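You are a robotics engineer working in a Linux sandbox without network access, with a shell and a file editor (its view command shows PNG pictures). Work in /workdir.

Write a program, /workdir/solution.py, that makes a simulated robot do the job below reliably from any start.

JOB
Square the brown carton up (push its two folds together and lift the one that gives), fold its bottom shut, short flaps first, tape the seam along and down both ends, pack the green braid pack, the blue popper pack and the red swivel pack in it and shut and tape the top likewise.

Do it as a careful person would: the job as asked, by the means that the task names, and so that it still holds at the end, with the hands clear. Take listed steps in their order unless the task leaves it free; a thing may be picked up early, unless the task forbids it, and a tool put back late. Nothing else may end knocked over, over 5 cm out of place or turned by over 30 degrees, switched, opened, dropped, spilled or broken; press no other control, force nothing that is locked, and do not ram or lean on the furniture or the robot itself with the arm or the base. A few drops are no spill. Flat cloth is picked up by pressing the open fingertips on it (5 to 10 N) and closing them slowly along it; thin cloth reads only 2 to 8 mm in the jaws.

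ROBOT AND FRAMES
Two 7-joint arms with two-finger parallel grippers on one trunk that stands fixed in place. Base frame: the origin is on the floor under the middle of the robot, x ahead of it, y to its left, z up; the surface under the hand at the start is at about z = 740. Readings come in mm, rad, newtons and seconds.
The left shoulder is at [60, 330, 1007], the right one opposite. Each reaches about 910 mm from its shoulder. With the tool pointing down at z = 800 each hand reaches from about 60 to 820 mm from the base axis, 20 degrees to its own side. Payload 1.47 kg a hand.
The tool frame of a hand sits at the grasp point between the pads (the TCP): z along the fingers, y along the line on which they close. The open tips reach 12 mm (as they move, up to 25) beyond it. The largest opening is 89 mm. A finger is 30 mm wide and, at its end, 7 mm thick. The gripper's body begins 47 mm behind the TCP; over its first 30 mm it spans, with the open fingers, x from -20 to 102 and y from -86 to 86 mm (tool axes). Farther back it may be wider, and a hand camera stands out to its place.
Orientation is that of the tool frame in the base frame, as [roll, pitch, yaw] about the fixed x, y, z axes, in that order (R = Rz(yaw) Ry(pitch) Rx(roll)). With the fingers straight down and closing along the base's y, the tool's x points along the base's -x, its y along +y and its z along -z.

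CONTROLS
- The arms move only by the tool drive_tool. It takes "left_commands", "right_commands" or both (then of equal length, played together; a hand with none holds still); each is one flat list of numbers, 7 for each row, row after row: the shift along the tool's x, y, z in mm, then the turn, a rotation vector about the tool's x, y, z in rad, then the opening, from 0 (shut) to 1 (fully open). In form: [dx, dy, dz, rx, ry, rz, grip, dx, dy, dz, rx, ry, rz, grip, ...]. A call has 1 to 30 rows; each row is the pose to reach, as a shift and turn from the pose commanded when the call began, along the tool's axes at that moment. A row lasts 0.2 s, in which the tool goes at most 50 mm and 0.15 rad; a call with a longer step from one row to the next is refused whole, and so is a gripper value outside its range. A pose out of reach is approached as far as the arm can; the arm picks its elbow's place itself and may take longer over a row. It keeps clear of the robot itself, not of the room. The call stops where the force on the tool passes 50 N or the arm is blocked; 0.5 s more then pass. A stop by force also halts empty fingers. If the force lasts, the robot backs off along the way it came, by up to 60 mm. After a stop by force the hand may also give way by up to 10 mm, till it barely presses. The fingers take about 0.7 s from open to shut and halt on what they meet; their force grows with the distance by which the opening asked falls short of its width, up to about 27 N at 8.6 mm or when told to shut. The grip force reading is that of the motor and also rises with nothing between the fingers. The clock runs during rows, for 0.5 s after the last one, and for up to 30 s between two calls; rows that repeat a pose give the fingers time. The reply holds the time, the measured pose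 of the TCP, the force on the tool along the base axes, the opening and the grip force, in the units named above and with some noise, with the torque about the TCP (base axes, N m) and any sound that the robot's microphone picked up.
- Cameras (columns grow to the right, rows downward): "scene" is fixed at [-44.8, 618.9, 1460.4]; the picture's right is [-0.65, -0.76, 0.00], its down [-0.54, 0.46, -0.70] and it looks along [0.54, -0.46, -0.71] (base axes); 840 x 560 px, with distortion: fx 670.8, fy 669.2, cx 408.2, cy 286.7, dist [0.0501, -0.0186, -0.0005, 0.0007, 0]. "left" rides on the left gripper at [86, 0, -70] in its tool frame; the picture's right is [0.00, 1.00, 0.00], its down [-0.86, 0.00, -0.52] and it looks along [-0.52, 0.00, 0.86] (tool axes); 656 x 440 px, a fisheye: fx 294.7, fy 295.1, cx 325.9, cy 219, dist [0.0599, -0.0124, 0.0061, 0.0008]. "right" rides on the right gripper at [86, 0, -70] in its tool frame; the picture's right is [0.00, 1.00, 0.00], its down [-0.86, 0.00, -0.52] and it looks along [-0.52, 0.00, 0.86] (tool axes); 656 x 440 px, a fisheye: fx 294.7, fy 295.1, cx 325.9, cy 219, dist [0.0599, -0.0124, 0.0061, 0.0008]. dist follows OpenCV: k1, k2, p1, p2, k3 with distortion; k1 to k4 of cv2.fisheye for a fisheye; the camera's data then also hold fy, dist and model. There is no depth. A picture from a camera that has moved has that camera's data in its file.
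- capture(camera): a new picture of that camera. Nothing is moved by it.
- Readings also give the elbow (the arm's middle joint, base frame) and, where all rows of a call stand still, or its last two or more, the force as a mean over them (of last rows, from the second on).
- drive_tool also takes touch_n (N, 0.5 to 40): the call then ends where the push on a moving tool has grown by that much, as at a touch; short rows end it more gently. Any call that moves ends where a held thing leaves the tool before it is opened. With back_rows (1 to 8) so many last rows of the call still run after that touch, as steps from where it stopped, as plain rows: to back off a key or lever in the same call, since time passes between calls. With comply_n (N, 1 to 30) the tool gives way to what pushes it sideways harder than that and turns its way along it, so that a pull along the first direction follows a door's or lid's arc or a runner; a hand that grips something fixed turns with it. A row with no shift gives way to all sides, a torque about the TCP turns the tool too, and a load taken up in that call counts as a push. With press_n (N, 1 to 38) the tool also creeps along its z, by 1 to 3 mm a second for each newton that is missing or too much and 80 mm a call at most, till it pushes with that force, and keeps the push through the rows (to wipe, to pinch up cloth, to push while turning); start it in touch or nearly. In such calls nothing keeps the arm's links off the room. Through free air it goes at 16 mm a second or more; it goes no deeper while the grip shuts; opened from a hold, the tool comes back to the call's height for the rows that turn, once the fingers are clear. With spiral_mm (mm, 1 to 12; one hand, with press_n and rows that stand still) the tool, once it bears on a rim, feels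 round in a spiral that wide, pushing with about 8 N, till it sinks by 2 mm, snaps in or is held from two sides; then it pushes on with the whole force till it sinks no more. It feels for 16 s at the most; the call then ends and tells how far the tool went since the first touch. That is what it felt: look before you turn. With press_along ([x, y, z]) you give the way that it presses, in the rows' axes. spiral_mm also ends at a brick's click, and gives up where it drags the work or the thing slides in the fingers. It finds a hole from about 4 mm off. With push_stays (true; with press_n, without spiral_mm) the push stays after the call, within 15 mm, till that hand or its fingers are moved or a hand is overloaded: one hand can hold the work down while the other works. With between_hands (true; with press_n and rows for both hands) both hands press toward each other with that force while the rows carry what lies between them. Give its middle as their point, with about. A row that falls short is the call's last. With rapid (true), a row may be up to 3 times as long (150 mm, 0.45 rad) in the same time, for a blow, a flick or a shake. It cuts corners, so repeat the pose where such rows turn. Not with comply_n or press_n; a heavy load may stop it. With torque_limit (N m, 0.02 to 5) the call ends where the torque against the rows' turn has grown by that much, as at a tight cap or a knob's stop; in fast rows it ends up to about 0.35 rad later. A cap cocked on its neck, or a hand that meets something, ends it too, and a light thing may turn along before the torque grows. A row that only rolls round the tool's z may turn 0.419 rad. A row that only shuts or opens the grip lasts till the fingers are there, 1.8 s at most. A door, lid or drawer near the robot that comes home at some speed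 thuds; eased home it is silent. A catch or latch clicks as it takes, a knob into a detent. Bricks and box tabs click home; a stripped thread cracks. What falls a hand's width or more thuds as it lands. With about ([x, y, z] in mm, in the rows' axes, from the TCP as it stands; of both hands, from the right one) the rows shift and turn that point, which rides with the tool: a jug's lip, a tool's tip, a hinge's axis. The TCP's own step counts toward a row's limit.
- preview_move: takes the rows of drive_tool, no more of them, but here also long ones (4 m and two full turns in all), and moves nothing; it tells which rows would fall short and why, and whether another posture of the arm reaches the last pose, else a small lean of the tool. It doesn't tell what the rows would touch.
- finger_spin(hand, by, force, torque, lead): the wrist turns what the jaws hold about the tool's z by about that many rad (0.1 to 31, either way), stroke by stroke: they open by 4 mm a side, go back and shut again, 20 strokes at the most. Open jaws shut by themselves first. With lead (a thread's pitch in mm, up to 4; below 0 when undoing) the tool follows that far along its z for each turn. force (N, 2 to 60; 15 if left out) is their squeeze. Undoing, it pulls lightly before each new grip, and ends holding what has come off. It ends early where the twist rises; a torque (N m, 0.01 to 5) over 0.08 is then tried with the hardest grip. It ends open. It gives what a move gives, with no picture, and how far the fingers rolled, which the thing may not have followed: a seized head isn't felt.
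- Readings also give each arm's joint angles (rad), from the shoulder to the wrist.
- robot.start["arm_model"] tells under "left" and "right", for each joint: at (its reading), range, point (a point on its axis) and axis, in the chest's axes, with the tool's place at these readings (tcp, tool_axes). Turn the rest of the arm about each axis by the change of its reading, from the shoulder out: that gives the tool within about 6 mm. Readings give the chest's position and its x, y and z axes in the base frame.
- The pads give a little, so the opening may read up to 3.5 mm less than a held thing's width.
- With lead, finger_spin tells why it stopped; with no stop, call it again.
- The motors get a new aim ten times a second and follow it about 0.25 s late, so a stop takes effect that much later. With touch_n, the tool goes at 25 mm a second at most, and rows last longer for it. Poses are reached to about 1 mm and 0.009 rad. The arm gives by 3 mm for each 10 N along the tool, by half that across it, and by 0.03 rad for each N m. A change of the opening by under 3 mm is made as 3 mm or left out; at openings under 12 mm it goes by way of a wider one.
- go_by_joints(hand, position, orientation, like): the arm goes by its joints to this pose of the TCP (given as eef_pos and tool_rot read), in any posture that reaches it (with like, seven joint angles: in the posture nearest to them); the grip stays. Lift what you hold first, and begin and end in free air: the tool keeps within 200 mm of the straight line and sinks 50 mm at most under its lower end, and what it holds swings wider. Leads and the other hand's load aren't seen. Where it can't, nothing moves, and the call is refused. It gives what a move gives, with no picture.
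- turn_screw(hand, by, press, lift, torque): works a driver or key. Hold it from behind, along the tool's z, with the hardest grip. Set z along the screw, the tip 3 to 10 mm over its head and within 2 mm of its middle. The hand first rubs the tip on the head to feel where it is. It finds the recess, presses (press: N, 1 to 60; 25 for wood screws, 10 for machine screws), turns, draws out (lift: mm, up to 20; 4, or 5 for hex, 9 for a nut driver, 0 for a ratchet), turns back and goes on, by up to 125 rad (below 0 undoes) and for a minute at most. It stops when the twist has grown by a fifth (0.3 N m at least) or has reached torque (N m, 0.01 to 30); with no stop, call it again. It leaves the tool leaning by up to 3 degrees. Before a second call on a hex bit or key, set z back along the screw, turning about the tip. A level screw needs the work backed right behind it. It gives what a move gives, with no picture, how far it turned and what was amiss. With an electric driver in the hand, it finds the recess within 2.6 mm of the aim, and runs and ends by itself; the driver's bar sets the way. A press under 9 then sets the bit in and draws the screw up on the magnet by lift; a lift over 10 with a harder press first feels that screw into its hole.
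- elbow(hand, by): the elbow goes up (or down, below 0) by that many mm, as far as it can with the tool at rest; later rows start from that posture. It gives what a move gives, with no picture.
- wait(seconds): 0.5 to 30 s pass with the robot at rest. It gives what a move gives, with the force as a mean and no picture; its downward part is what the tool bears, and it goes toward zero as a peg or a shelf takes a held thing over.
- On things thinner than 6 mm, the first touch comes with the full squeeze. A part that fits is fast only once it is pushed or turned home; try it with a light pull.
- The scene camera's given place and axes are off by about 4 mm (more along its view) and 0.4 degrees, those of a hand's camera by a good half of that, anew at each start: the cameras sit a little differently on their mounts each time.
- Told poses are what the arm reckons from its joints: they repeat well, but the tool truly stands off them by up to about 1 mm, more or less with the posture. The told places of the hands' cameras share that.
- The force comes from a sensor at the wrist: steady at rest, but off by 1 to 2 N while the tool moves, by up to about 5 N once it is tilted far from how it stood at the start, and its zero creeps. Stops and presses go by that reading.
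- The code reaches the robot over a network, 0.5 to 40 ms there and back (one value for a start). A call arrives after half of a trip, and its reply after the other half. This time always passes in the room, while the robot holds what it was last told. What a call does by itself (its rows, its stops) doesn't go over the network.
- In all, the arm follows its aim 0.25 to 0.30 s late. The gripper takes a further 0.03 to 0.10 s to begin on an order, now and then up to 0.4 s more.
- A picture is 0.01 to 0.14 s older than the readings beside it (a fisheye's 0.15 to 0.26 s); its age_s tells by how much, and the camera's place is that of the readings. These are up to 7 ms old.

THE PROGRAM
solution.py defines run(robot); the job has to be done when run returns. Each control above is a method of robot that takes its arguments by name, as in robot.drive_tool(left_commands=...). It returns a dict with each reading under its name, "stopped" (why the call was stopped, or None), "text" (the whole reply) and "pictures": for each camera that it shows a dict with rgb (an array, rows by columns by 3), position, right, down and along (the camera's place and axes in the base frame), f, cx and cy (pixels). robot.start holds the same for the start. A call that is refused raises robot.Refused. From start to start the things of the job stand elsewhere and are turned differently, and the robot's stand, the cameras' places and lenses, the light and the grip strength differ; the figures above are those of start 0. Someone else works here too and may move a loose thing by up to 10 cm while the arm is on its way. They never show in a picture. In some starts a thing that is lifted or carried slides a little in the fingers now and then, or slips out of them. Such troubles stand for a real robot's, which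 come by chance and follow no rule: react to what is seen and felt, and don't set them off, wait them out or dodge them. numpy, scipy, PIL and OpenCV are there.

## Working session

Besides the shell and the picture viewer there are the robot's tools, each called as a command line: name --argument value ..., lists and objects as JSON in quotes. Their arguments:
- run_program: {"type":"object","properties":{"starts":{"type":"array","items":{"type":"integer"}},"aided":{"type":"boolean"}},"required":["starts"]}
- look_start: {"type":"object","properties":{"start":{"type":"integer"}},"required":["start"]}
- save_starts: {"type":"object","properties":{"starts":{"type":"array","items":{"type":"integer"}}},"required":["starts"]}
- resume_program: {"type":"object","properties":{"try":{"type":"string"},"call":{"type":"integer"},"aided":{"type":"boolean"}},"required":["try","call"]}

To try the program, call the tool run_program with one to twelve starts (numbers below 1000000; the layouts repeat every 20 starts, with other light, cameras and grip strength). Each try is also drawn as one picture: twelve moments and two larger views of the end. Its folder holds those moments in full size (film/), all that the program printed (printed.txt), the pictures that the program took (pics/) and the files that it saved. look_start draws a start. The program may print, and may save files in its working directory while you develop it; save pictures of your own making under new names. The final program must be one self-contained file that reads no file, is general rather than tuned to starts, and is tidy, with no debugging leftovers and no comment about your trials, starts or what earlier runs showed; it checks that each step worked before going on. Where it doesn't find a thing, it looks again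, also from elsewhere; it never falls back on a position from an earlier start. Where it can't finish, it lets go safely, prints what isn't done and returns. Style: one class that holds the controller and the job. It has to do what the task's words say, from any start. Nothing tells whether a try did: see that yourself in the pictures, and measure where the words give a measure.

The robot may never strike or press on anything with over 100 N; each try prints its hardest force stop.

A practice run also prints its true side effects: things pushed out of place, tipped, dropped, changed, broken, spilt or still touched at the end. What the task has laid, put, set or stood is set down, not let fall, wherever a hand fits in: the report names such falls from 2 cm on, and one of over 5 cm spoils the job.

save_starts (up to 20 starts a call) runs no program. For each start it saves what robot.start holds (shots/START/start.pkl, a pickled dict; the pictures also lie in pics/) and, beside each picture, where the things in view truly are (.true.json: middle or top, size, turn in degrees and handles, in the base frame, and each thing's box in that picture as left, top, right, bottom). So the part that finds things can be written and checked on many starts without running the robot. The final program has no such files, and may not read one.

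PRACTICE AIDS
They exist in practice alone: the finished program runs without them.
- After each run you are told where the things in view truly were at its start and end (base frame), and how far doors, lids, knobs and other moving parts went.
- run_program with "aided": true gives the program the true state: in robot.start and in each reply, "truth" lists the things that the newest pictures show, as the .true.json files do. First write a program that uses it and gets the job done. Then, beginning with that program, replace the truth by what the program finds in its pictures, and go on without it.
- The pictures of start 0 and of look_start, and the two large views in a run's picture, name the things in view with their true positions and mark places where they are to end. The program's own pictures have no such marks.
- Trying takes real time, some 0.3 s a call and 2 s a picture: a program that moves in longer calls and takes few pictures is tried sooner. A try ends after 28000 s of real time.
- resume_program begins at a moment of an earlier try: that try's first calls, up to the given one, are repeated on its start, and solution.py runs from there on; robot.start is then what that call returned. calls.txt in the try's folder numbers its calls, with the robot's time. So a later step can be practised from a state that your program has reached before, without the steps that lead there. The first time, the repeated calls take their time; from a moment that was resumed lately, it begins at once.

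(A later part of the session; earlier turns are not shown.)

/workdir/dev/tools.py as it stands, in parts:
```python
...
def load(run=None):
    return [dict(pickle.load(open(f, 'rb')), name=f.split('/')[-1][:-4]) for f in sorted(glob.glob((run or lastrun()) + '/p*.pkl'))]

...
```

View /workdir/tmp/a.png

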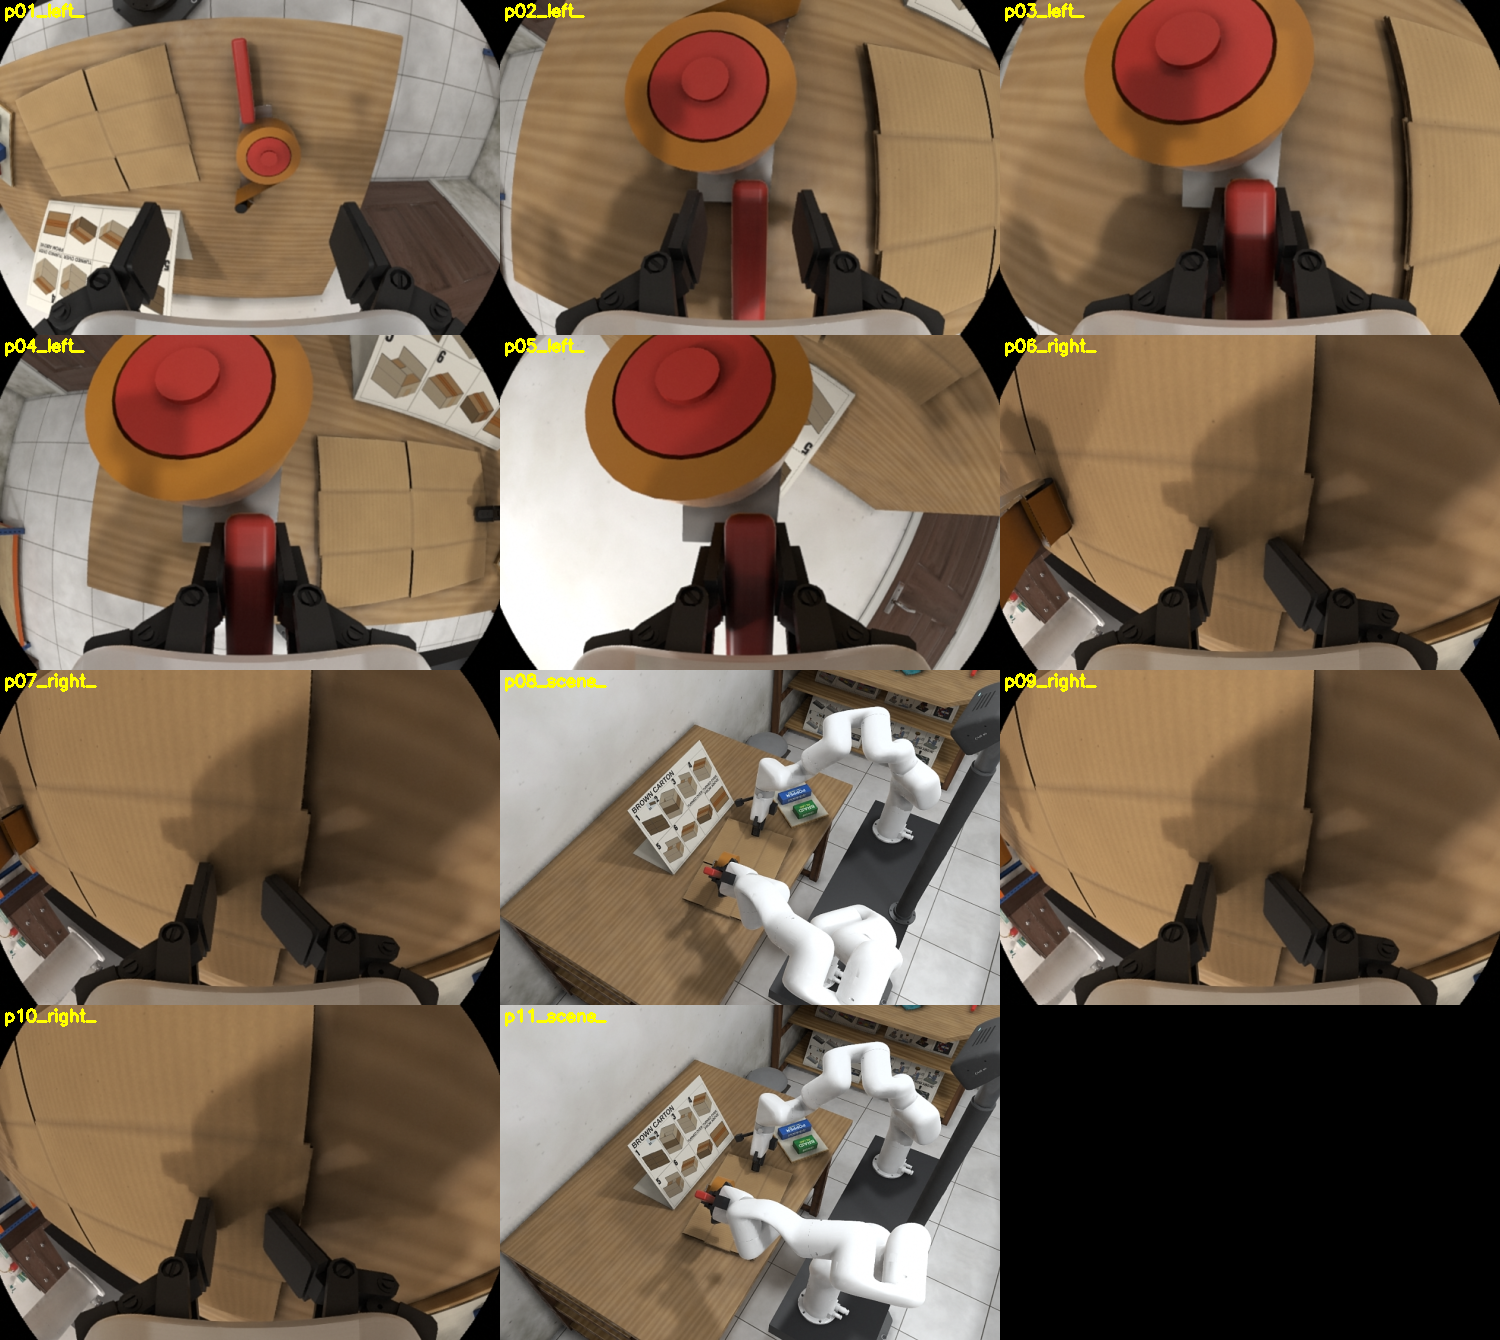

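```bash
cd /workdir; ls; ls dev runs; cat dev/base.py
```

```text
__pycache__
dev
pics
runs
shots
solution.py
start0
tmp
dev:
base.py
e1.py
e2.py
e3.py
e4.py
e5.py
gun.py
kin.py
lg
mk.sh
t1.py
tools.py

runs:
002_start11
003_start3
004_start17
005_start17
006_start17
007_start17
008_start17
009_start17
010_start17
011_start17
012_start17
import pickle, time
import cv2
import numpy as np
from scipy.spatial.transform import Rotation as Rot

X, Y, Z = np.eye(3)
D = np.pi / 180

def unit(v):
    v = np.asarray(v, float)
    return v / np.linalg.norm(v)

def rot(axis, deg):
    return Rot.from_rotvec(unit(axis) * deg * D).as_matrix()

def pose(p, R=np.eye(3)):
    T = np.eye(4); T[:3, :3] = R; T[:3, 3] = p
    return T

def aim(z, x):
    z = unit(z); x = unit(np.asarray(x, float) - z * np.dot(x, z))
    return np.column_stack([x, np.cross(z, x), z])

inv = np.linalg.inv
DOWN = aim(-Z, -X)

def look(cam, at, up):
    R = aim(np.asarray(at, float) - cam, up) @ aim([-0.5158, 0, 0.8567], X).T
    return pose(cam - R @ [86, 0, -70], R)

def tip(p, R, d=25):
    return pose(np.asarray(p, float) - R[:, 2] * d, R)

LOG = open('log.txt', 'w') if __name__ != 'base' else None
def log(*a):
    print(*a, file=LOG, flush=True)

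def rodr(a, t):
    K = np.array([[0, -a[2], a[1]], [a[2], 0, -a[0]], [-a[1], a[0], 0]])
    return np.eye(3) + np.sin(t) * K + (1 - np.cos(t)) * K @ K

def fine(way, v, w):
    out = [way[0]]
    for A, B in zip(way, way[1:]):
        rv = Rot.from_matrix(A[:3, :3].T @ B[:3, :3]).as_rotvec(); d = B[:3, 3] - A[:3, 3]
        k = max(1, int(np.ceil(max(np.linalg.norm(d) / v, np.linalg.norm(rv) / w) - 1e-6)))
        out += [pose(A[:3, 3] + d * j / k, A[:3, :3] @ Rot.from_rotvec(rv * j / k).as_matrix()) for j in range(1, k + 1)]
    return out

def shift(v, T):
    return pose(v) @ T

MODEL = {'left': {'at': [-1.08106, -0.69691, 0.68417, 2.16473, 0.41783, 1.55369, 2.61154], 'range': [[-3.05433, 3.05433], [-2.02458, 2.05949], [-3.05433, 3.05433], [-0.05236, 3.15905], [-3.05433, 3.05433], [-1.65806, 3.10669], [-3.05433, 3.05433]], 'point': [[60.0, 330.0, 0.0], [60.0, 330.0, 0.0], [-28.4, 164.1, 224.7], [15.5, 176.0, 250.8], [328.0, 322.5, 315.8], [328.0, 322.5, 315.8], [393.5, 360.9, 218.8]], 'axis': [[0.0, 0.0, -1.0], [-0.8825, 0.4703, 0.0], [0.3019, 0.5664, -0.7669], [-0.4559, 0.7922, 0.4057], [-0.8628, -0.5052, 0.017], [-0.5053, 0.8629, 0.0], [0.0, 0.0, 1.0]], 'slides': [False, False, False, False, False, False, False], 'tcp': [393.5, 360.9, 69.0], 'tool_axes': [[-1.0, 0.0003, 0.0], [0.0003, 1.0, 0.0], [0.0, 0.0, -1.0]]}, 'right': {'at': [0.53006, 0.16703, 0.18919, 1.57621, -0.03124, 1.40098, -2.42025], 'range': [[-3.05433, 3.05433], [-2.02458, 2.05949], [-3.05433, 3.05433], [-0.05236, 3.15905], [-3.05433, 3.05433], [-1.65806, 3.10669], [-3.05433, 3.05433]], 'point': [[60.0, -330.0, 0.0], [60.0, -330.0, 0.0], [102.0, -305.4, 288.9], [140.9, -271.2, 280.4], [405.7, -41.3, 299.0], [405.7, -41.3, 299.0], [462.7, 9.0, 202.0]], 'axis': [[0.0, 0.0, 1.0], [-0.5055, 0.8628, 0.0],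 [0.1434, 0.084, 0.9861], [-0.6565, 0.7536, 0.0313], [0.7398, 0.6514, -0.1686], [-0.6608, 0.7505, 0.0005], [0.0, 0.0007, -1.0]], 'slides': [False, False, False, False, False, False, False], 'tcp': [462.7, 9.1, 52.2], 'tool_axes': [[-1.0, -0.0005, 0.0], [-0.0005, 1.0, 0.0007], [0.0, 0.0007, -1.0]]}}
FAR = aim(-Z, X)

class Base:
    quiet = False
    def __init__(self, robot):
        self.robot = robot
        self.last = robot.start
        self.cmd = {h: self.at(h) for h in ('left', 'right')}
        self.grip = {h: min(1, self.last[h + '_opening'] / 89) for h in ('left', 'right')}
        for h in self.grip:
            if self.last[h + '_gripper_force'] > 8 or self.grip[h] < 0.03: self.grip[h] = 0
        self.truth = {}
        self.note(self.last)
        self.n = 0
        self.model = robot.start.get('arm_model') or MODEL

    def note(self, r):
        if 'left_eef_pos' in r: self.last = r
        for t in r.get('truth', []) or []:
            self.truth[t['name']] = t

    def at(self, h):
        return pose(self.last[h + '_eef_pos'], Rot.from_euler('xyz', self.last[h + '_tool_rot']).as_matrix())

    def force(self, h):
        return np.array(self.last[h + '_ft_force'])

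    def sync(self, *hands):
        for h in hands or ('left', 'right'):
            self.cmd[h] = self.at(h)

    def move(self, left=None, right=None, lg=None, rg=None, v=40, w=0.14, hold=0, **kw):
        ways = {}
        for h, way in (('left', left), ('right', right)):
            if way is not None:
                ways[h] = [way] if isinstance(way, np.ndarray) and way.ndim == 2 else list(way)
        for h, g in (('left', lg), ('right', rg)):
            if g is not None:
                self.grip[h] = g
                ways.setdefault(h, [self.cmd[h]])
        n = max(len(x) for x in ways.values())
        rows = {h: [] for h in ways}
        prev = {h: self.cmd[h] for h in ways}
        for i in range(n):
            nxt = {h: ways[h][min(i, len(ways[h]) - 1)] for h in ways}
            rv = {h: Rot.from_matrix(prev[h][:3, :3].T @ nxt[h][:3, :3]).as_rotvec() for h in ways}
            k = max(1, int(np.ceil(max(max(np.linalg.norm(nxt[h][:3, 3] - prev[h][:3, 3]) / v, np.linalg.norm(rv[h]) / w) for h in ways) - 1e-6)))
            for j in range(1, k + 1):
                for h in ways:
                    rows[h].append(pose(prev[h][:3, 3] + (nxt[h][:3, 3] - prev[h][:3, 3]) * j / k, prev[h][:3, :3] @ Rot.from_rotvec(rv[h] * j / k).as_matrix()))
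            prev = nxt
        for h in ways: rows[h] += [rows[h][-1]] * hold
        total = len(next(iter(rows.values())))
        for s in range(0, total, 30):
            args = {}
            for h in ways:
                flat = []
                for T in rows[h][s:s + 30]:
                    d = inv(self.cmd[h]) @ T
                    flat += [*d[:3, 3], *Rot.from_matrix(d[:3, :3]).as_rotvec(), self.grip[h]]
                args[h + '_commands'] = [float(a) for a in flat]
            r = self.robot.drive_tool(**args, **kw)
            self.note(r)
            for h in ways: self.cmd[h] = rows[h][s:s + 30][-1]
            extra = [l for l in r['text'].split('\n') if not l.startswith(('left_', 'right_', 'chest', 'time', 'left joints', 'right joints'))]
            if extra and not self.quiet: log('  >', ' | '.join(extra).replace('the force on the tool changed by as much as was asked; the commanded pose now lies on the row\'s line, as far along as the tool got','touch').replace('hand out of reach, approached as far as the arm can','OOR')[:300])
            if 'out of reach' in r['text']:
                self.sync(*ways); return 'reach'
            if r['stopped'] or 'press_n' in kw or 'comply_n' in kw:
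                self.sync(*ways)
            if r['stopped']:
                return r['stopped']
        for h in ways:
            e = np.linalg.norm(self.at(h)[:3, 3] - self.cmd[h][:3, 3])
            if e > 6: log('  OFF', h, round(e, 1))

    def snap(self, cam, tag=''):
        r = self.robot.capture(camera=cam)
        self.note(r)
        p = r['pictures'][cam]
        self.n += 1
        pickle.dump(dict(pic=p, truth=r.get('truth'), left=self.at('left'), right=self.at('right')), open(f'p{self.n:02d}_{cam}_{tag}.pkl', 'wb'))
        return p

    def say(self, tag=''):
        L = self.last
        log(tag, 't=%.1f' % L['time'], *['%s p%s f%s o%.1f g%.0f' % (h[0].upper(), np.round(L[h + '_eef_pos']).astype(int).tolist(), np.round(L[h + '_ft_force'], 1).tolist(), L[h + '_opening'], L[h + '_gripper_force']) for h in ('left', 'right')])

    def joints(self):
        log('   q', *[(np.round(np.array(self.last[h + '_joint angles']) / D)).astype(int).tolist() for h in ('left', 'right')])

    def angles(self):
        t = self.truth
        g = lambda n: '%.0f' % t['brown carton ' + n]['now'] if 'brown carton ' + n in t else '?'
        c = t.get('brown carton', {})
        log('   walls', g('left wall'), g('right wall'), *[e + ':' + ','.join(g(f'{s} {e} flap') for s in ('left', 'right', 'front', 'back')) for e in ('bottom', 'top')], c.get('centre'), c.get('yaw'), c.get('tilt'))

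    def fk(self, h, Q):
        m = self.model[h]; n = len(Q)
        R = np.tile(np.eye(3), (n, 1, 1)); t = np.tile([0, 0, 1007.], (n, 1)); P = np.zeros((n, 7, 3)); A = np.zeros((n, 7, 3))
        for i in range(7):
            a = unit(m['axis'][i]); p = np.array(m['point'][i])
            P[:, i] = R @ p + t; A[:, i] = R @ a
            K = np.cross(np.eye(3), a); d = (Q[:, i] - m['at'][i])[:, None, None]
            R = R @ (np.eye(3) + np.sin(d) * K + (1 - np.cos(d)) * (K @ K))
            t = P[:, i] - R @ p
        return R @ np.array(m['tcp']) + t, R @ np.array(m['tool_axes']).T, P, A

    def ik(self, h, T, Q, n):
        lo, hi = np.array(self.model[h]['range']).T
        for i in range(n + 1):
            p, R, P, A = self.fk(h, Q)
            e = np.hstack([(T[:3, 3] - p) / 300, Rot.from_matrix(T[:3, :3] @ R.transpose(0, 2, 1)).as_rotvec()])
            if i == n: break
            J = np.concatenate([np.cross(A, p[:, None] - P) / 300, A], 2)
            dq = (J @ np.linalg.solve(J.transpose(0, 2, 1) @ J + 0.001 * np.eye(6), e[..., None]))[..., 0]
            Q = np.clip(Q + dq * np.minimum(1, 0.4 / (np.abs(dq).max(1, keepdims=True) + 1e-9)), lo, hi)
        return Q, np.abs(e).max(1), (p, R, P, A)

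    def q(self, h):
        return np.array(self.last[h + '_joint angles'])

    def rate(self, h, Q, way):
        lo, hi = np.array(self.model[h]['range']).T
        cost = np.zeros(len(Q)); Qs = []
        for T in way:
            Qn, e, (p, R, P, A) = self.ik(h, T, Q, 3)
            margin = np.minimum(Qn - lo, hi - Qn).min(1)
            c = 200 * np.maximum(e - .004, 0) + 10 * np.maximum(.35 - margin, 0) + np.maximum(900 - P[:, 3:, 2].min(1), 0) / 50 + np.maximum(1200 - P[:, 3, 2], 0) / 200
            c += 10 * np.maximum(np.abs(Qn - Q).max(1) - .35, 0) + 5 * np.maximum(Qn[:, 3] - 2.7, 0)
            cost = np.maximum(cost, c); Q = Qn; Qs.append(Q)
        return cost, np.array(Qs)

    def posture(self, h, way):
        way = fine(way, 40, .15)
        lo, hi = np.array(self.model[h]['range']).T
        Q = np.random.default_rng(0).uniform(np.maximum(lo, [-2, -1, -2, .8, -2.6, -1.2, -2.6]), np.minimum(hi, [2, 1, 2, 2.6, 2.6, 2.4, 2.6]), (150, 7))
        Q, e, _ = self.ik(h, way[0], Q, 25)
        Q = Q[e < .003]
        if not len(Q): return None, 99, None
        cost, Qs = self.rate(h, Q, way)
        k = np.argmin(cost + .03 * np.abs(Q - self.q(h)).sum(1))
        return Q[k], cost[k], Qs[:, k]

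    def jump(self, h, T, *more):
        q, c, Qs = self.posture(h, [T, *more])
        log('jump', h, 'cost %.2f' % c, np.round(Qs[0] / D).astype(int).tolist(), np.round(Qs[-1] / D).astype(int).tolist())
        r = self.robot.go_by_joints(hand=h, position=[float(a) for a in T[:3, 3]], orientation=[float(a) for a in Rot.from_matrix(T[:3, :3]).as_euler('xyz')], like=[float(a) for a in q])
        self.note(r)
        self.cmd[h] = T if np.linalg.norm(self.at(h)[:3, 3] - T[:3, 3]) < 3 else self.at(h)
        if r['stopped']: log('jump stopped', r['stopped'])
```

```bash
cd /workdir/dev; cat gun.py e2.py e3.py e4.py e5.py; cat tools.py; cat lg mk.sh
```

```text
ROLLER = np.array([142., -50, 0])
def grip_in_gun(beta=35, x=-52):
    return pose([x, -17, 3], aim([np.sin(beta * D), 0, -np.cos(beta * D)], X))

def gun_at(roller, travel, psi):
    gz = np.cross(Z, travel)
    gx = -np.cos(psi * D) * np.asarray(travel) - np.sin(psi * D) * Z
    R = np.column_stack([gx, np.cross(gz, gx), gz])
    return pose(np.asarray(roller) - R @ ROLLER, R)

def gun_err(b, H):
    g = b.truth['red tape gun']; G = b.at('left') @ inv(H)
    log('   gun', g['centre'], 'err in gun', np.round(G[:3, :3].T @ (g['centre'] - G[:3, 3]), 1), 'handle', np.round(G[:3, :3].T @ (g['handles'][0] - G[:3, 3]), 1) if 'handles' in g else None, 'tq', b.last['left_ft_torque'])

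def square(b):
    t = b.truth
    c = np.array(t['brown carton']['centre']); Rc = rot(Z, t['brown carton']['yaw'] + 90)
    c[2] = 740
    W = lambda *p: c + Rc @ p
    R = Rc @ FAR
    b.jump('left', tip(W(0, 150, 200), R)); b.jump('right', tip(W(0, -310, 200), R))
    b.move(left=tip(W(0, 136, 12), R), right=tip(W(0, -306, 12), R), lg=0, rg=0)
    b.move(left=tip(W(0, 136, 1.5), R), right=tip(W(0, -306, 2.5), R), v=5)
    b.move(left=tip(W(0, 128, 1.5), R), right=tip(W(0, -297, 2.5), R), v=5)
    Ls, Rs = [], []
    for a, lead, slide in ((2, 5, 0), (6, 12, 0), (10, 20, 0), (15, 16, 3), (25, 12, 10), (35, 8, 20), (50, 5, 45), (65, 3, 75), (80, 2, 100), (90, 2, 110)):
        dy = 171 * (1 - np.cos(a * D)); dz = 171 * (np.sin(a * D) - np.sin(2 * D))
        tl = np.clip(a - 30, 0, 45)
        Rs = tip(W(0, -297 + dy + lead / 2 - slide, 2.5 + dz - a / 90 * 10), R)
        Ls = tip(W(0, 128 - tl / 12 - lead / 2 - slide, 1.5 + tl / 12), Rc @ rot(X, -tl) @ FAR)
        b.move(right=Rs, left=Ls, v=6, hold=0); b.say(a)
        b.angles()
    b.move(left=[shift(Rc @ [0, 40, 40], b.cmd['left']), tip(W(0, 150, 200), Rc @ rot(X, -30) @ FAR)]); b.say('left away'); b.angles()
    b.snap('left')
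    b.move(right=shift([0,0,40], b.cmd['right'])); b.angles()
    return W, Rc

def run(robot):
    b = Base(robot); b.quiet = True
    t = b.truth
    W, Rc = square(b)
    R = Rc @ FAR
    for top in (105, 115, 125):
        c = np.array(t['brown carton']['centre']); c[2] = 742
        a0 = t['brown carton left wall']['now']
        P = lambda a, pre: tip(c + Rc @ [0, -95 - 169 * np.cos(a * D), 169 * np.sin(a * D) + 2 - pre], R)
        b.move(right=P(a0, -15)); b.move(right=P(a0, 2), v=4); b.say('on')
        for a in np.linspace(a0, top, 4)[1:]:
            b.move(right=P(a, 2), v=5); b.say(int(a)); b.angles()
        b.move(right=[P(top - 8, 1), P(top - 16, 0), P(top - 20, -5), P(top - 20, -30)], v=5); b.say('off'); b.angles()
        b.snap('left')
        if t['brown carton left wall']['now'] > 88: break
    b.snap('scene')

def run(robot):
    b = Base(robot); b.quiet = True
    t = b.truth
    b.snap('left'); b.angles(); b.say()
    Rc = rot(Z, t['brown carton']['yaw'] + 90)
    c = np.array(t['brown carton']['centre']); c[2] = 742
    h = c + Rc @ [0, -120, 0]
    a0 = t['brown carton left wall']['now']
    T0 = b.at('right'); T0[2, 3] -= 4
    arc = lambda a: Rc @ [0, -169 * np.cos(a * D), 169 * np.sin(a * D)]
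    for a in (90, 80, 90, 100, 110, 120, 130, 140, 130, 120, 110, 100, 90):
        b.move(right=shift(arc(a) - arc(a0), T0), v=6, hold=3); b.say(a); b.angles()
    b.snap('left')
    b.move(right=shift([0, -10, 50], b.cmd['right']), v=6, hold=3); b.say(a); b.angles()
    b.note(robot.wait(seconds=5)); b.angles()
    b.snap('scene')

def quarter(b, c, Rc, sign, z1, gam=35, sq=3):
    def hand(s, a, cc, gap):
        Ra = Rc @ rot(Y, a)
        R = Ra @ aim([0, -s * np.cos(gam * D), -np.sin(gam * D)], -Z)
        contact = cc + Ra @ [0, s * (122 + gap), 0]
        return pose(contact - R @ [-15, 0, 21], R)
    a0 = -45 * sign
    both = lambda a, cc, gap: dict(left=hand(1, a, cc, gap), right=hand(-1, a, cc, gap))
    up = np.array([c[0], c[1], 915])
    for h, s in (('left', 1), ('right', -1)):
        b.jump(h, hand(s, a0, c + [0, 0, 120], 60), hand(s, a0, c, 25), hand(s, a0, up, 0), hand(s, 0, up, 0), hand(s, -a0, up, 0))
    b.joints()
    b.move(**both(a0, c, 25), lg=.7, rg=.7); b.say('beside')
    b.move(**both(a0, c, 0), v=8); b.say('touch')
    b.move(**both(a0, c, -sq), v=3, hold=2); b.say('squeeze')
    b.move(**both(a0, up, -sq), v=15); b.say('up')
    way = [both(a, up, -sq) for a in np.linspace(a0, -a0, 13)[1:]]
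    b.move(left=[w['left'] for w in way], right=[w['right'] for w in way]); b.say('turned'); b.joints(); b.angles()
    dn = np.array([c[0], c[1], z1])
    b.move(**both(-a0, dn, -sq), v=8); b.say('down')
    b.move(**both(-a0, dn, 4), v=3); b.move(**both(-a0, dn, 50)); b.say('off'); b.angles()
    b.move(**both(-a0, dn + [0, 0, 180], 70))

def run(robot):
    b = Base(robot)
    t = b.truth
    b.snap('left'); b.angles(); b.say()
    Rc = rot(Z, t['brown carton']['yaw'] + 90)
    c = np.array(t['brown carton']['centre']); c[2] = 828
    b.move(right=shift([0, -100, 60], b.cmd['right']))
    quarter(b, c, Rc, 1, 876)
    b.snap('scene')
    for k, v in t.items():
        if 'brown' in k: log(k, v.get('centre'), v.get('pivot'))
    # short flaps, both at once
    o = np.array([c[0], c[1], 876 + 46.5])
    def flap(s, a, r=70):
        R = Rc @ FAR
        n = np.array([0, s * np.cos(a * D), np.sin(a * D)]); d = np.array([0, -s * np.sin(a * D), np.cos(a * D)])
        edge = o + Rc @ (np.array([0, s * 120, 0]) + r * d + 2 * n)
        return tip(edge + Rc @ [0, s * 7, 0], R)
    for h, s in (('left', 1), ('right', -1)):
        b.jump(h, shift([0, s * 20, 90], flap(s, 0)), flap(s, 0), flap(s, 90))
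    b.move(left=shift([0, 15, 0], flap(1, 0)), right=shift([0, -15, 0], flap(-1, 0)), lg=0, rg=0)
    b.snap('left'); b.snap('right')
    for a in (20, 45, 70, 90, 45, 0):
        b.move(left=flap(1, a, 68 - a / 5), right=flap(-1, a, 68 - a / 5), v=8, hold=2); b.say(a); b.angles()
    b.snap('scene')

def run(robot):
    b = Base(robot)
    t = b.truth
    if 'red tape gun' not in t: b.move(left=pose([400,430,1050], DOWN)); b.snap('left')
    g = t['red tape gun']
    G = pose(g['centre'], rot(Z, g['yaw'])); H = grip_in_gun()
    c = np.array(t['brown carton']['centre']); Rc = rot(Z, t['brown carton']['yaw'] + 90); c[2] = 740
    W = lambda *p: c + Rc @ p
    tr = Rc @ Y
    U = lambda y, z, psi: gun_at(W(0, y, z + 12), tr, psi) @ H
    b.jump('right', tip(W(0, -250, 150), Rc @ rot(X, 20) @ FAR))
    b.move(right=tip(W(0, -250, 25), Rc @ rot(X, 20) @ FAR), rg=0.5)
    b.move(right=tip(W(0, -250, 0), Rc @ rot(X, 20) @ FAR), touch_n=12, v=3); b.say()
    b.jump('left', shift([0, 0, 150], G @ H), G @ H, shift([0, 0, 200], G @ H), U(-60, 100, 60), U(-60, 10, 60), U(150, 10, 60))
    b.move(left=shift([0, 0, 40], G @ H), lg=.55); b.snap('left')
    b.move(left=G @ H, v=10); b.say('at')
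    b.move(lg=0, hold=3); b.say('shut'); gun_err(b, H); b.snap('left')
    b.move(left=shift([0, 0, 20], G @ H), v=5, hold=3); b.say('lift'); gun_err(b, H)
    b.move(left=shift([0, 0, 200], G @ H), v=20, hold=3); b.say('lift'); gun_err(b, H); b.snap('left')
    b.move(left=U(-60, 100, 60), w=.08, hold=3); b.say('upright'); gun_err(b, H); b.snap('left'); b.joints()
    b.move(left=U(-60, 25, 60), hold=2); b.say()
    b.move(left=U(-60, 0, 60), touch_n=4, v=3); b.say('touch'); gun_err(b, H)
    b.snap('right')
    G1 = b.cmd['left']
    for d in (20, 50, 100):
        b.move(left=shift(tr * d - Z * 3, G1), v=6, hold=0); b.say(d); gun_err(b, H)
    b.snap('right'); b.snap('scene')
    b.move(left=shift(tr * 100 + Z * 40, G1), v=6, hold=2); b.say('up'); b.snap('right')
    b.move(left=shift(tr * 140 + Z * 100, G1), v=6, hold=2); b.say('up'); b.snap('right'); b.snap('scene')
    log(list(t))
import pickle, glob, sys, cv2, numpy as np
from scipy.spatial.transform import Rotation as Rot
from base import *

def project(pic, P):
    d = np.asarray(P, float) - pic['position']
    x, y, z = d @ pic['right'], d @ pic['down'], d @ pic['along']
    k = pic['dist']
    if pic['model'] == 'fisheye':
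        r = np.hypot(x, y) + 1e-9; t = np.arctan2(r, z); t2 = t * t
        s = t * (1 + t2 * (k[0] + t2 * (k[1] + t2 * (k[2] + t2 * k[3])))) / r
        u, v = x * s, y * s
    else:
        x, y = x / z, y / z; r2 = x * x + y * y
        s = 1 + r2 * (k[0] + r2 * (k[1] + r2 * k[4]))
        u = x * s + 2 * k[2] * x * y + k[3] * (r2 + 2 * x * x)
        v = y * s + k[2] * (r2 + 2 * y * y) + 2 * k[3] * x * y
    return np.stack([pic['cx'] + pic['f'] * u, pic['cy'] + pic['fy'] * v], -1)

def ray(pic, uv):
    K = np.array([[pic['f'], 0, pic['cx']], [0, pic['fy'], pic['cy']], [0, 0, 1]])
    uv = np.asarray(uv, float).reshape(-1, 1, 2)
    n = (cv2.fisheye.undistortPoints(uv, K, np.array(pic['dist'])) if pic['model'] == 'fisheye' else cv2.undistortPoints(uv, K, np.array(pic['dist'])))[:, 0]
    d = n[:, :1] * pic['right'] + n[:, 1:] * pic['down'] + pic['along']
    return d / np.linalg.norm(d, axis=1, keepdims=True)

def tri(obs):
    A = np.zeros((3, 3)); b = np.zeros(3)
    for pic, uv in obs:
        d = ray(pic, uv)[0]; M = np.eye(3) - np.outer(d, d); A += M; b += M @ pic['position']
    return np.linalg.solve(A, b)

def ortho(pic, o, ex, ey, xr, yr, s=2, grid=0):
    xs = np.arange(xr[0], xr[1], 1 / s); ys = np.arange(yr[0], yr[1], 1 / s)
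    P = np.asarray(o, float) + xs[None, :, None] * np.asarray(ex) + ys[:, None, None] * np.asarray(ey)
    uv = project(pic, P).astype(np.float32)
    im = cv2.remap(pic['rgb'][..., ::-1].copy(), uv[..., 0], uv[..., 1], cv2.INTER_CUBIC)
    if grid:
        ov = im.copy()
        for x in range(int(np.ceil(xr[0] / grid)) * grid, int(xr[1]), grid):
            c = int((x - xr[0]) * s); cv2.line(ov, (c, 0), (c, im.shape[0]), (255, 255, 0), 1); cv2.putText(im, str(x), (c + 2, 12), 0, .4, (255, 255, 255), 1); cv2.putText(ov, str(x), (c + 2, 12), 0, .4, (255, 255, 255), 1)
        for y in range(int(np.ceil(yr[0] / grid)) * grid, int(yr[1]), grid):
            c = int((y - yr[0]) * s); cv2.line(ov, (0, c), (im.shape[1], c), (255, 255, 0), 1); cv2.putText(im, str(y), (2, c - 2), 0, .4, (255, 255, 255), 1); cv2.putText(ov, str(y), (2, c - 2), 0, .4, (255, 255, 255), 1)
        im = cv2.addWeighted(im, .75, ov, .25, 0)
    return im

def lastrun(k=-1):
    return sorted(glob.glob('/workdir/runs/*'))[k]

def load(run=None):
    return [dict(pickle.load(open(f, 'rb')), name=f.split('/')[-1][:-4]) for f in sorted(glob.glob((run or lastrun()) + '/p*.pkl'))]

def tile(ims, cols=2, out='/workdir/tmp/a.png'):
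    h = max(i.shape[0] for i in ims); w = max(i.shape[1] for i in ims)
    W = np.zeros((h * ((len(ims) + cols - 1) // cols), w * cols, 3), np.uint8)
    for k, i in enumerate(ims):
        W[k // cols * h:k // cols * h + i.shape[0], k % cols * w:k % cols * w + i.shape[1]] = i
    cv2.imwrite(out, W)

if __name__ == '__main__':
    ps = load()
    sel = [int(a) for a in sys.argv[2:]] or range(1, len(ps) + 1)
    cols = int(sys.argv[1]) if len(sys.argv) > 1 else 2
    ims = []
    for k in sel:
        im = ps[k - 1]['pic']['rgb'][..., ::-1].copy()
        w = 656 if cols <= 2 else 1500 // cols
        im = cv2.resize(im, (w, w * 440 // 656), interpolation=cv2.INTER_AREA)
        cv2.putText(im, ps[k - 1]['name'], (4, 16), 0, .55, (0, 255, 255), 2); ims.append(im)
    tile(ims, cols)
#!/bin/bash
r=$(ls -d /workdir/runs/* | tail -1); cat $r/log.txt | cut -c1-260; tail -n 12 $r/printed.txt 2>/dev/null
#!/bin/bash
cd /workdir/dev; cat "$@" > ../solution.py; python3 -m py_compile ../solution.py
```

View /workdir/start0/pics/000_scene.png

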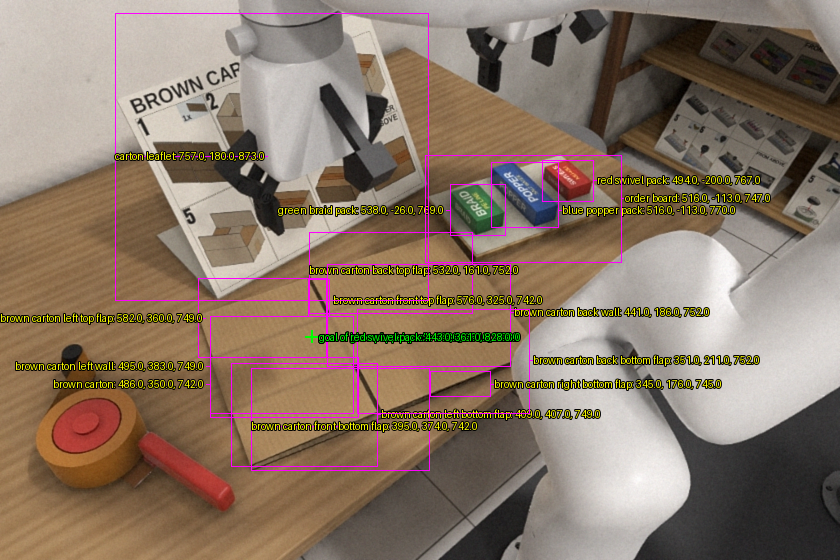

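```bash
cd /workdir/dev; ./lg; ls ../runs/012_start17 ../runs/012_start17/film ../runs/012_start17/pics ../tmp; cat ../runs/012_start17/calls.txt | tail -30; python3 -c "
import json;d=json.load(open('/workdir/shots/17/pics/000_scene.true.json'))
for t in (d if isinstance(d,list) else d.get('things',d)): print(t)
"
```

```text
jump right cost 0.00 [76, 13, -54, 119, 37, 55, -7] [76, 13, -54, 119, 37, 55, -7]
 t=8.9 L p[400, 430, 1050] f[0.0, -0.1, 0.5] o88.7 g0 R p[498, -65, 766] f[0.8, -1.9, 5.6] o46.7 g2
jump left cost 2.25 [33, -62, -61, 165, -79, 41, 41] [34, -50, -72, 154, -162, -5, -41]
at t=16.5 L p[411, 424, 772] f[-0.4, -0.4, 0.4] o48.8 g0 R p[498, -65, 766] f[0.8, -1.6, 4.9] o46.4 g1
shut t=18.2 L p[411, 424, 772] f[0.4, -0.6, 0.6] o22.0 g28 R p[498, -65, 766] f[1.2, -1.5, 4.6] o46.7 g1
   gun [460.0, 447.0, 769.0] err in gun [-0.4 -0.3 -0.5] handle [-94.1 -16.9  -0.5] tq [0.14, -0.02, -0.03]
lift t=20.2 L p[410, 423, 792] f[-0.2, -0.1, -4.0] o22.0 g28 R p[498, -65, 766] f[0.8, -1.6, 4.8] o46.7 g2
   gun [459.0, 447.0, 788.0] err in gun [-0.4  0.5 -0.6] handle [-93.3 -17.1   0.1] tq [-0.11, 0.28, 0.01]
lift t=23.1 L p[410, 424, 971] f[-0.4, -0.1, -4.2] o22.0 g28 R p[498, -65, 766] f[1.0, -1.4, 4.7] o46.7 g0
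   gun [460.0, 447.0, 968.0] err in gun [ 0.   0.1 -0.4] handle [-93.8 -16.4  -0.2] tq [-0.11, 0.25, 0.01]
upright t=31.8 L p[456, 201, 1036] f[-0.4, -0.5, -4.3] o22.0 g28 R p[498, -65, 766] f[1.0, -1.5, 4.7] o46.4 g1
   gun [465.0, 161.0, 1000.0] err in gun [-0.2  0.1 -0.7] handle [-93.4 -17.2  -0. ] tq [0.25, 0.0, 0.08]
   q [49, -47, -35, 159, -101, 22, -60] [62, 31, -38, 120, 60, 44, -27]
 t=33.1 L p[456, 201, 961] f[-0.3, -0.5, -4.0] o22.0 g28 R p[498, -65, 766] f[1.1, -1.5, 4.7] o46.7 g0
  > stopped in row 6 (left hand): touch
touch t=34.9 L p[456, 201, 951] f[-0.6, -0.6, -1.7] o22.0 g28 R p[498, -64, 767] f[-0.4, 1.0, 2.7] o46.0 g0
   gun [465.0, 161.0, 915.0] err in gun [-0.6  0.3 -0.9] handle [-93.9 -16.5  -0. ] tq [0.05, 0.05, 0.06]
20 t=36.2 L p[453, 221, 950] f[-0.3, -1.6, 3.1] o22.0 g28 R p[498, -64, 767] f[-0.4, 1.0, 2.8] o46.0 g0
   gun [462.0, 180.0, 915.0] err in gun [-0.5  0.6 -0.5] handle [-93.4 -17.2  -0.2] tq [-0.43, -0.04, 0.1]
50 t=37.8 L p[448, 250, 949] f[0.0, -1.2, 2.1] o22.0 g28 R p[498, -65, 767] f[-0.6, 0.0, 3.6] o46.4 g0
   gun [458.0, 210.0, 914.0] err in gun [-0.3  0.3 -1.5] handle [-93.5 -16.8  -0. ] tq [-0.28, -0.11, 0.12]
100 t=40.1 L p[442, 300, 949] f[-0.1, -0.5, -0.1] o22.0 g28 R p[498, -65, 767] f[0.0, 0.0, 3.4] o46.4 g0
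   gun [451.0, 260.0, 913.0] err in gun [-0.1  0.3 -0.9] handle [-94.1 -17.    0.6] tq [-0.02, -0.01, 0.09]
up t=42.6 L p[441, 300, 991] f[-0.2, -0.7, -4.1] o22.0 g28 R p[498, -64, 767] f[0.4, 1.3, 2.6] o46.0 g0
up t=46.2 L p[436, 339, 1052] f[-0.1, -0.4, -4.1] o22.0 g28 R p[498, -64, 766] f[0.3, 1.3, 2.5] o46.0 g0
['brown carton', 'green braid pack', 'brown carton inside', 'blue popper pack', 'red swivel pack', 'order board', 'brown carton right bottom flap', 'brown carton left wall', 'brown carton left bottom flap', 'brown carton front bottom flap', 'brown carton right
../runs/012_start17:
calls.txt
film
film.png
log.txt
p01_left_.pkl
p02_left_.pkl
p03_left_.pkl
p04_left_.pkl
p05_left_.pkl
p06_right_.pkl
p07_right_.pkl
p08_scene_.pkl
p09_right_.pkl
p10_right_.pkl
p11_scene_.pkl
pics
printed.txt
solution.py

../runs/012_start17/film:
00_0s.png
01_5s.png
02_14s.png
03_20s.png
04_30s.png
05_35s.png
06_35s.png
07_40s.png
08_40s.png
09_46s.png
10_46s.png
11_46s.png

../runs/012_start17/pics:
000_left.json
000_left.png
000_right.json
000_right.png
000_scene.json
000_scene.png
002_left.json
002_left.png
010_left.json
010_left.png
013_left.json
013_left.png
017_left.json
017_left.png
021_left.json
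021_left.png
025_right.json
025_right.png
030_right.json
030_right.png
031_scene.json
031_scene.png
033_right.json
033_right.png
036_right.json
036_right.png
037_scene.json
037_scene.png

../tmp:
a.png
b.png
m0.png
m12.png
m18.png
m6.png
1 2.0 s drive_tool
2 2.0 s capture
3 5.3 s go_by_joints
4 6.6 s drive_tool
5 8.9 s drive_tool
6 14.1 s go_by_joints
7 15.2 s drive_tool
8 15.2 s capture
9 16.5 s drive_tool
10 18.2 s drive_tool
11 18.2 s capture
12 20.2 s drive_tool
13 23.1 s drive_tool
14 23.1 s capture
15 29.7 s drive_tool
16 31.8 s drive_tool
17 31.8 s capture
18 33.1 s drive_tool
19 34.9 s drive_tool
20 34.9 s capture
21 36.2 s drive_tool
22 37.8 s drive_tool
23 40.1 s drive_tool
24 40.1 s capture
25 40.1 s capture
26 42.6 s drive_tool
27 42.7 s capture
28 46.2 s drive_tool
29 46.2 s capture
30 46.2 s capture
{'name': 'brown carton', 'centre': [460.0, 193.0, 742.0], 'size': [240.0, 101.0, 4.0], 'yaw': -82.0, 'tilt': 0, 'foot_top_z': [740.0, 743.0], 'box': [344, 345, 421, 412]}
{'name': 'green braid pack', 'centre': [383.0, -242.0, 769.0], 'size': [85.0, 52.0, 30.0], 'yaw': 54.0, 'tilt': 0, 'foot_top_z': [754.0, 784.0]}
{'name': 'brown carton inside', 'top': [416.0, 188.0, 828.0], 'size': [228.0, 158.0], 'yaw': -82.0}
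{'name': 'blue popper pack', 'centre': [456.0, -295.0, 770.0], 'size': [135.0, 42.0, 32.0], 'yaw': 54.0, 'tilt': 0, 'foot_top_z': [754.0, 786.0], 'box': [466, 190, 524, 211]}
{'name': 'red swivel pack', 'centre': [529.0, -347.0, 767.0], 'size': [72.0, 48.0, 26.0], 'yaw': 54.0, 'tilt': 0, 'foot_top_z': [754.0, 780.0], 'box': [468, 172, 495, 199]}
{'name': 'order board', 'centre': [456.0, -295.0, 747.0], 'size': [170.0, 280.0, 14.0], 'yaw': 54.0, 'tilt': 0, 'foot_top_z': [740.0, 754.0], 'box': [450, 172, 546, 233]}
{'name': 'brown carton right bottom flap', 'centre': [398.0, -22.0, 745.0], 'handles': [[360.0, 1.0, 744.0]], 'moves': 'turns', 'axis': [-0.13, 0.99, -0.03], 'pivot': [441.0, -16.0, 745.0], 'now': -0.0, 'shut_open': [90.0, 0.0]}
{'name': 'brown carton left wall', 'centre': [455.0, 228.0, 749.0], 'moves': 'turns', 'axis': [-0.99, -0.13, 0.0], 'pivot': [466.0, 144.0, 750.0], 'now': 2.0, 'shut_open': [90.0, 0.0], 'box': [346, 330, 420, 410]}
{'name': 'brown carton left bottom flap', 'centre': [366.0, 216.0, 749.0], 'handles': [[335.0, 185.0, 750.0]], 'moves': 'turns', 'axis': [0.13, -0.99, 0.03], 'pivot': [409.0, 222.0, 749.0], 'now': 0.0, 'shut_open': [90.0, 0.0], 'box': [389, 345, 456, 423]}
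{'name': 'brown carton front bottom flap', 'centre': [367.0, 181.0, 742.0], 'handles': [[327.0, 215.0, 742.0]], 'moves': 'turns', 'axis': [-0.13, 0.99, 0.0], 'pivot': [410.0, 187.0, 742.0], 'now': 0.0, 'shut_open': [90.0, 0.0], 'box': [390, 336, 469, 425]}
{'name': 'brown carton right wall', 'centre': [487.0, -10.0, 745.0], 'moves': 'turns', 'axis': [-0.99, -0.13, 0.0], 'pivot': [476.0, 75.0, 743.0], 'now': 2.0, 'shut_open': [90.0, 0.0]}
{'name': 'brown carton back bottom flap', 'centre': [389.0, 13.0, 752.0], 'handles': [[360.0, -31.0, 752.0]], 'moves': 'turns', 'axis': [0.13, -0.99, 0.0], 'pivot': [432.0, 18.0, 752.0], 'now': 0.0, 'shut_open': [90.0, 0.0], 'box': [422, 267, 489, 357]}
{'name': 'brown carton left top flap', 'centre': [544.0, 240.0, 749.0], 'handles': [[579.0, 245.0, 749.0]], 'moves': 'turns', 'axis': [-0.13, 0.99, -0.03], 'pivot': [501.0, 234.0, 749.0], 'now': 0.0, 'shut_open': [90.0, 0.0], 'box': [310, 319, 379, 392]}
{'name': 'brown carton back wall', 'centre': [482.0, 25.0, 752.0], 'moves': 'turns', 'axis': [-0.99, -0.13, 0.0], 'pivot': [498.0, -94.0, 750.0], 'now': 178.0, 'shut_open': [90.0, 0.0], 'box': [378, 253, 461, 345]}
{'name': 'brown carton front top flap', 'centre': [553.0, 206.0, 742.0], 'handles': [[587.0, 211.0, 742.0]], 'moves': 'turns', 'axis': [0.13, -0.99, 0.0], 'pivot': [510.0, 200.0, 742.0], 'now': 0.0, 'shut_open': [90.0, 0.0], 'box': [308, 317, 379, 393]}
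{'name': 'brown carton back top flap', 'centre': [575.0, 38.0, 752.0], 'handles': [[610.0, 42.0, 752.0]], 'moves': 'turns', 'axis': [-0.13, 0.99, 0.0], 'pivot': [533.0, 32.0, 752.0], 'now': 0.0, 'shut_open': [90.0, 0.0], 'box': [343, 249, 419, 328]}
```

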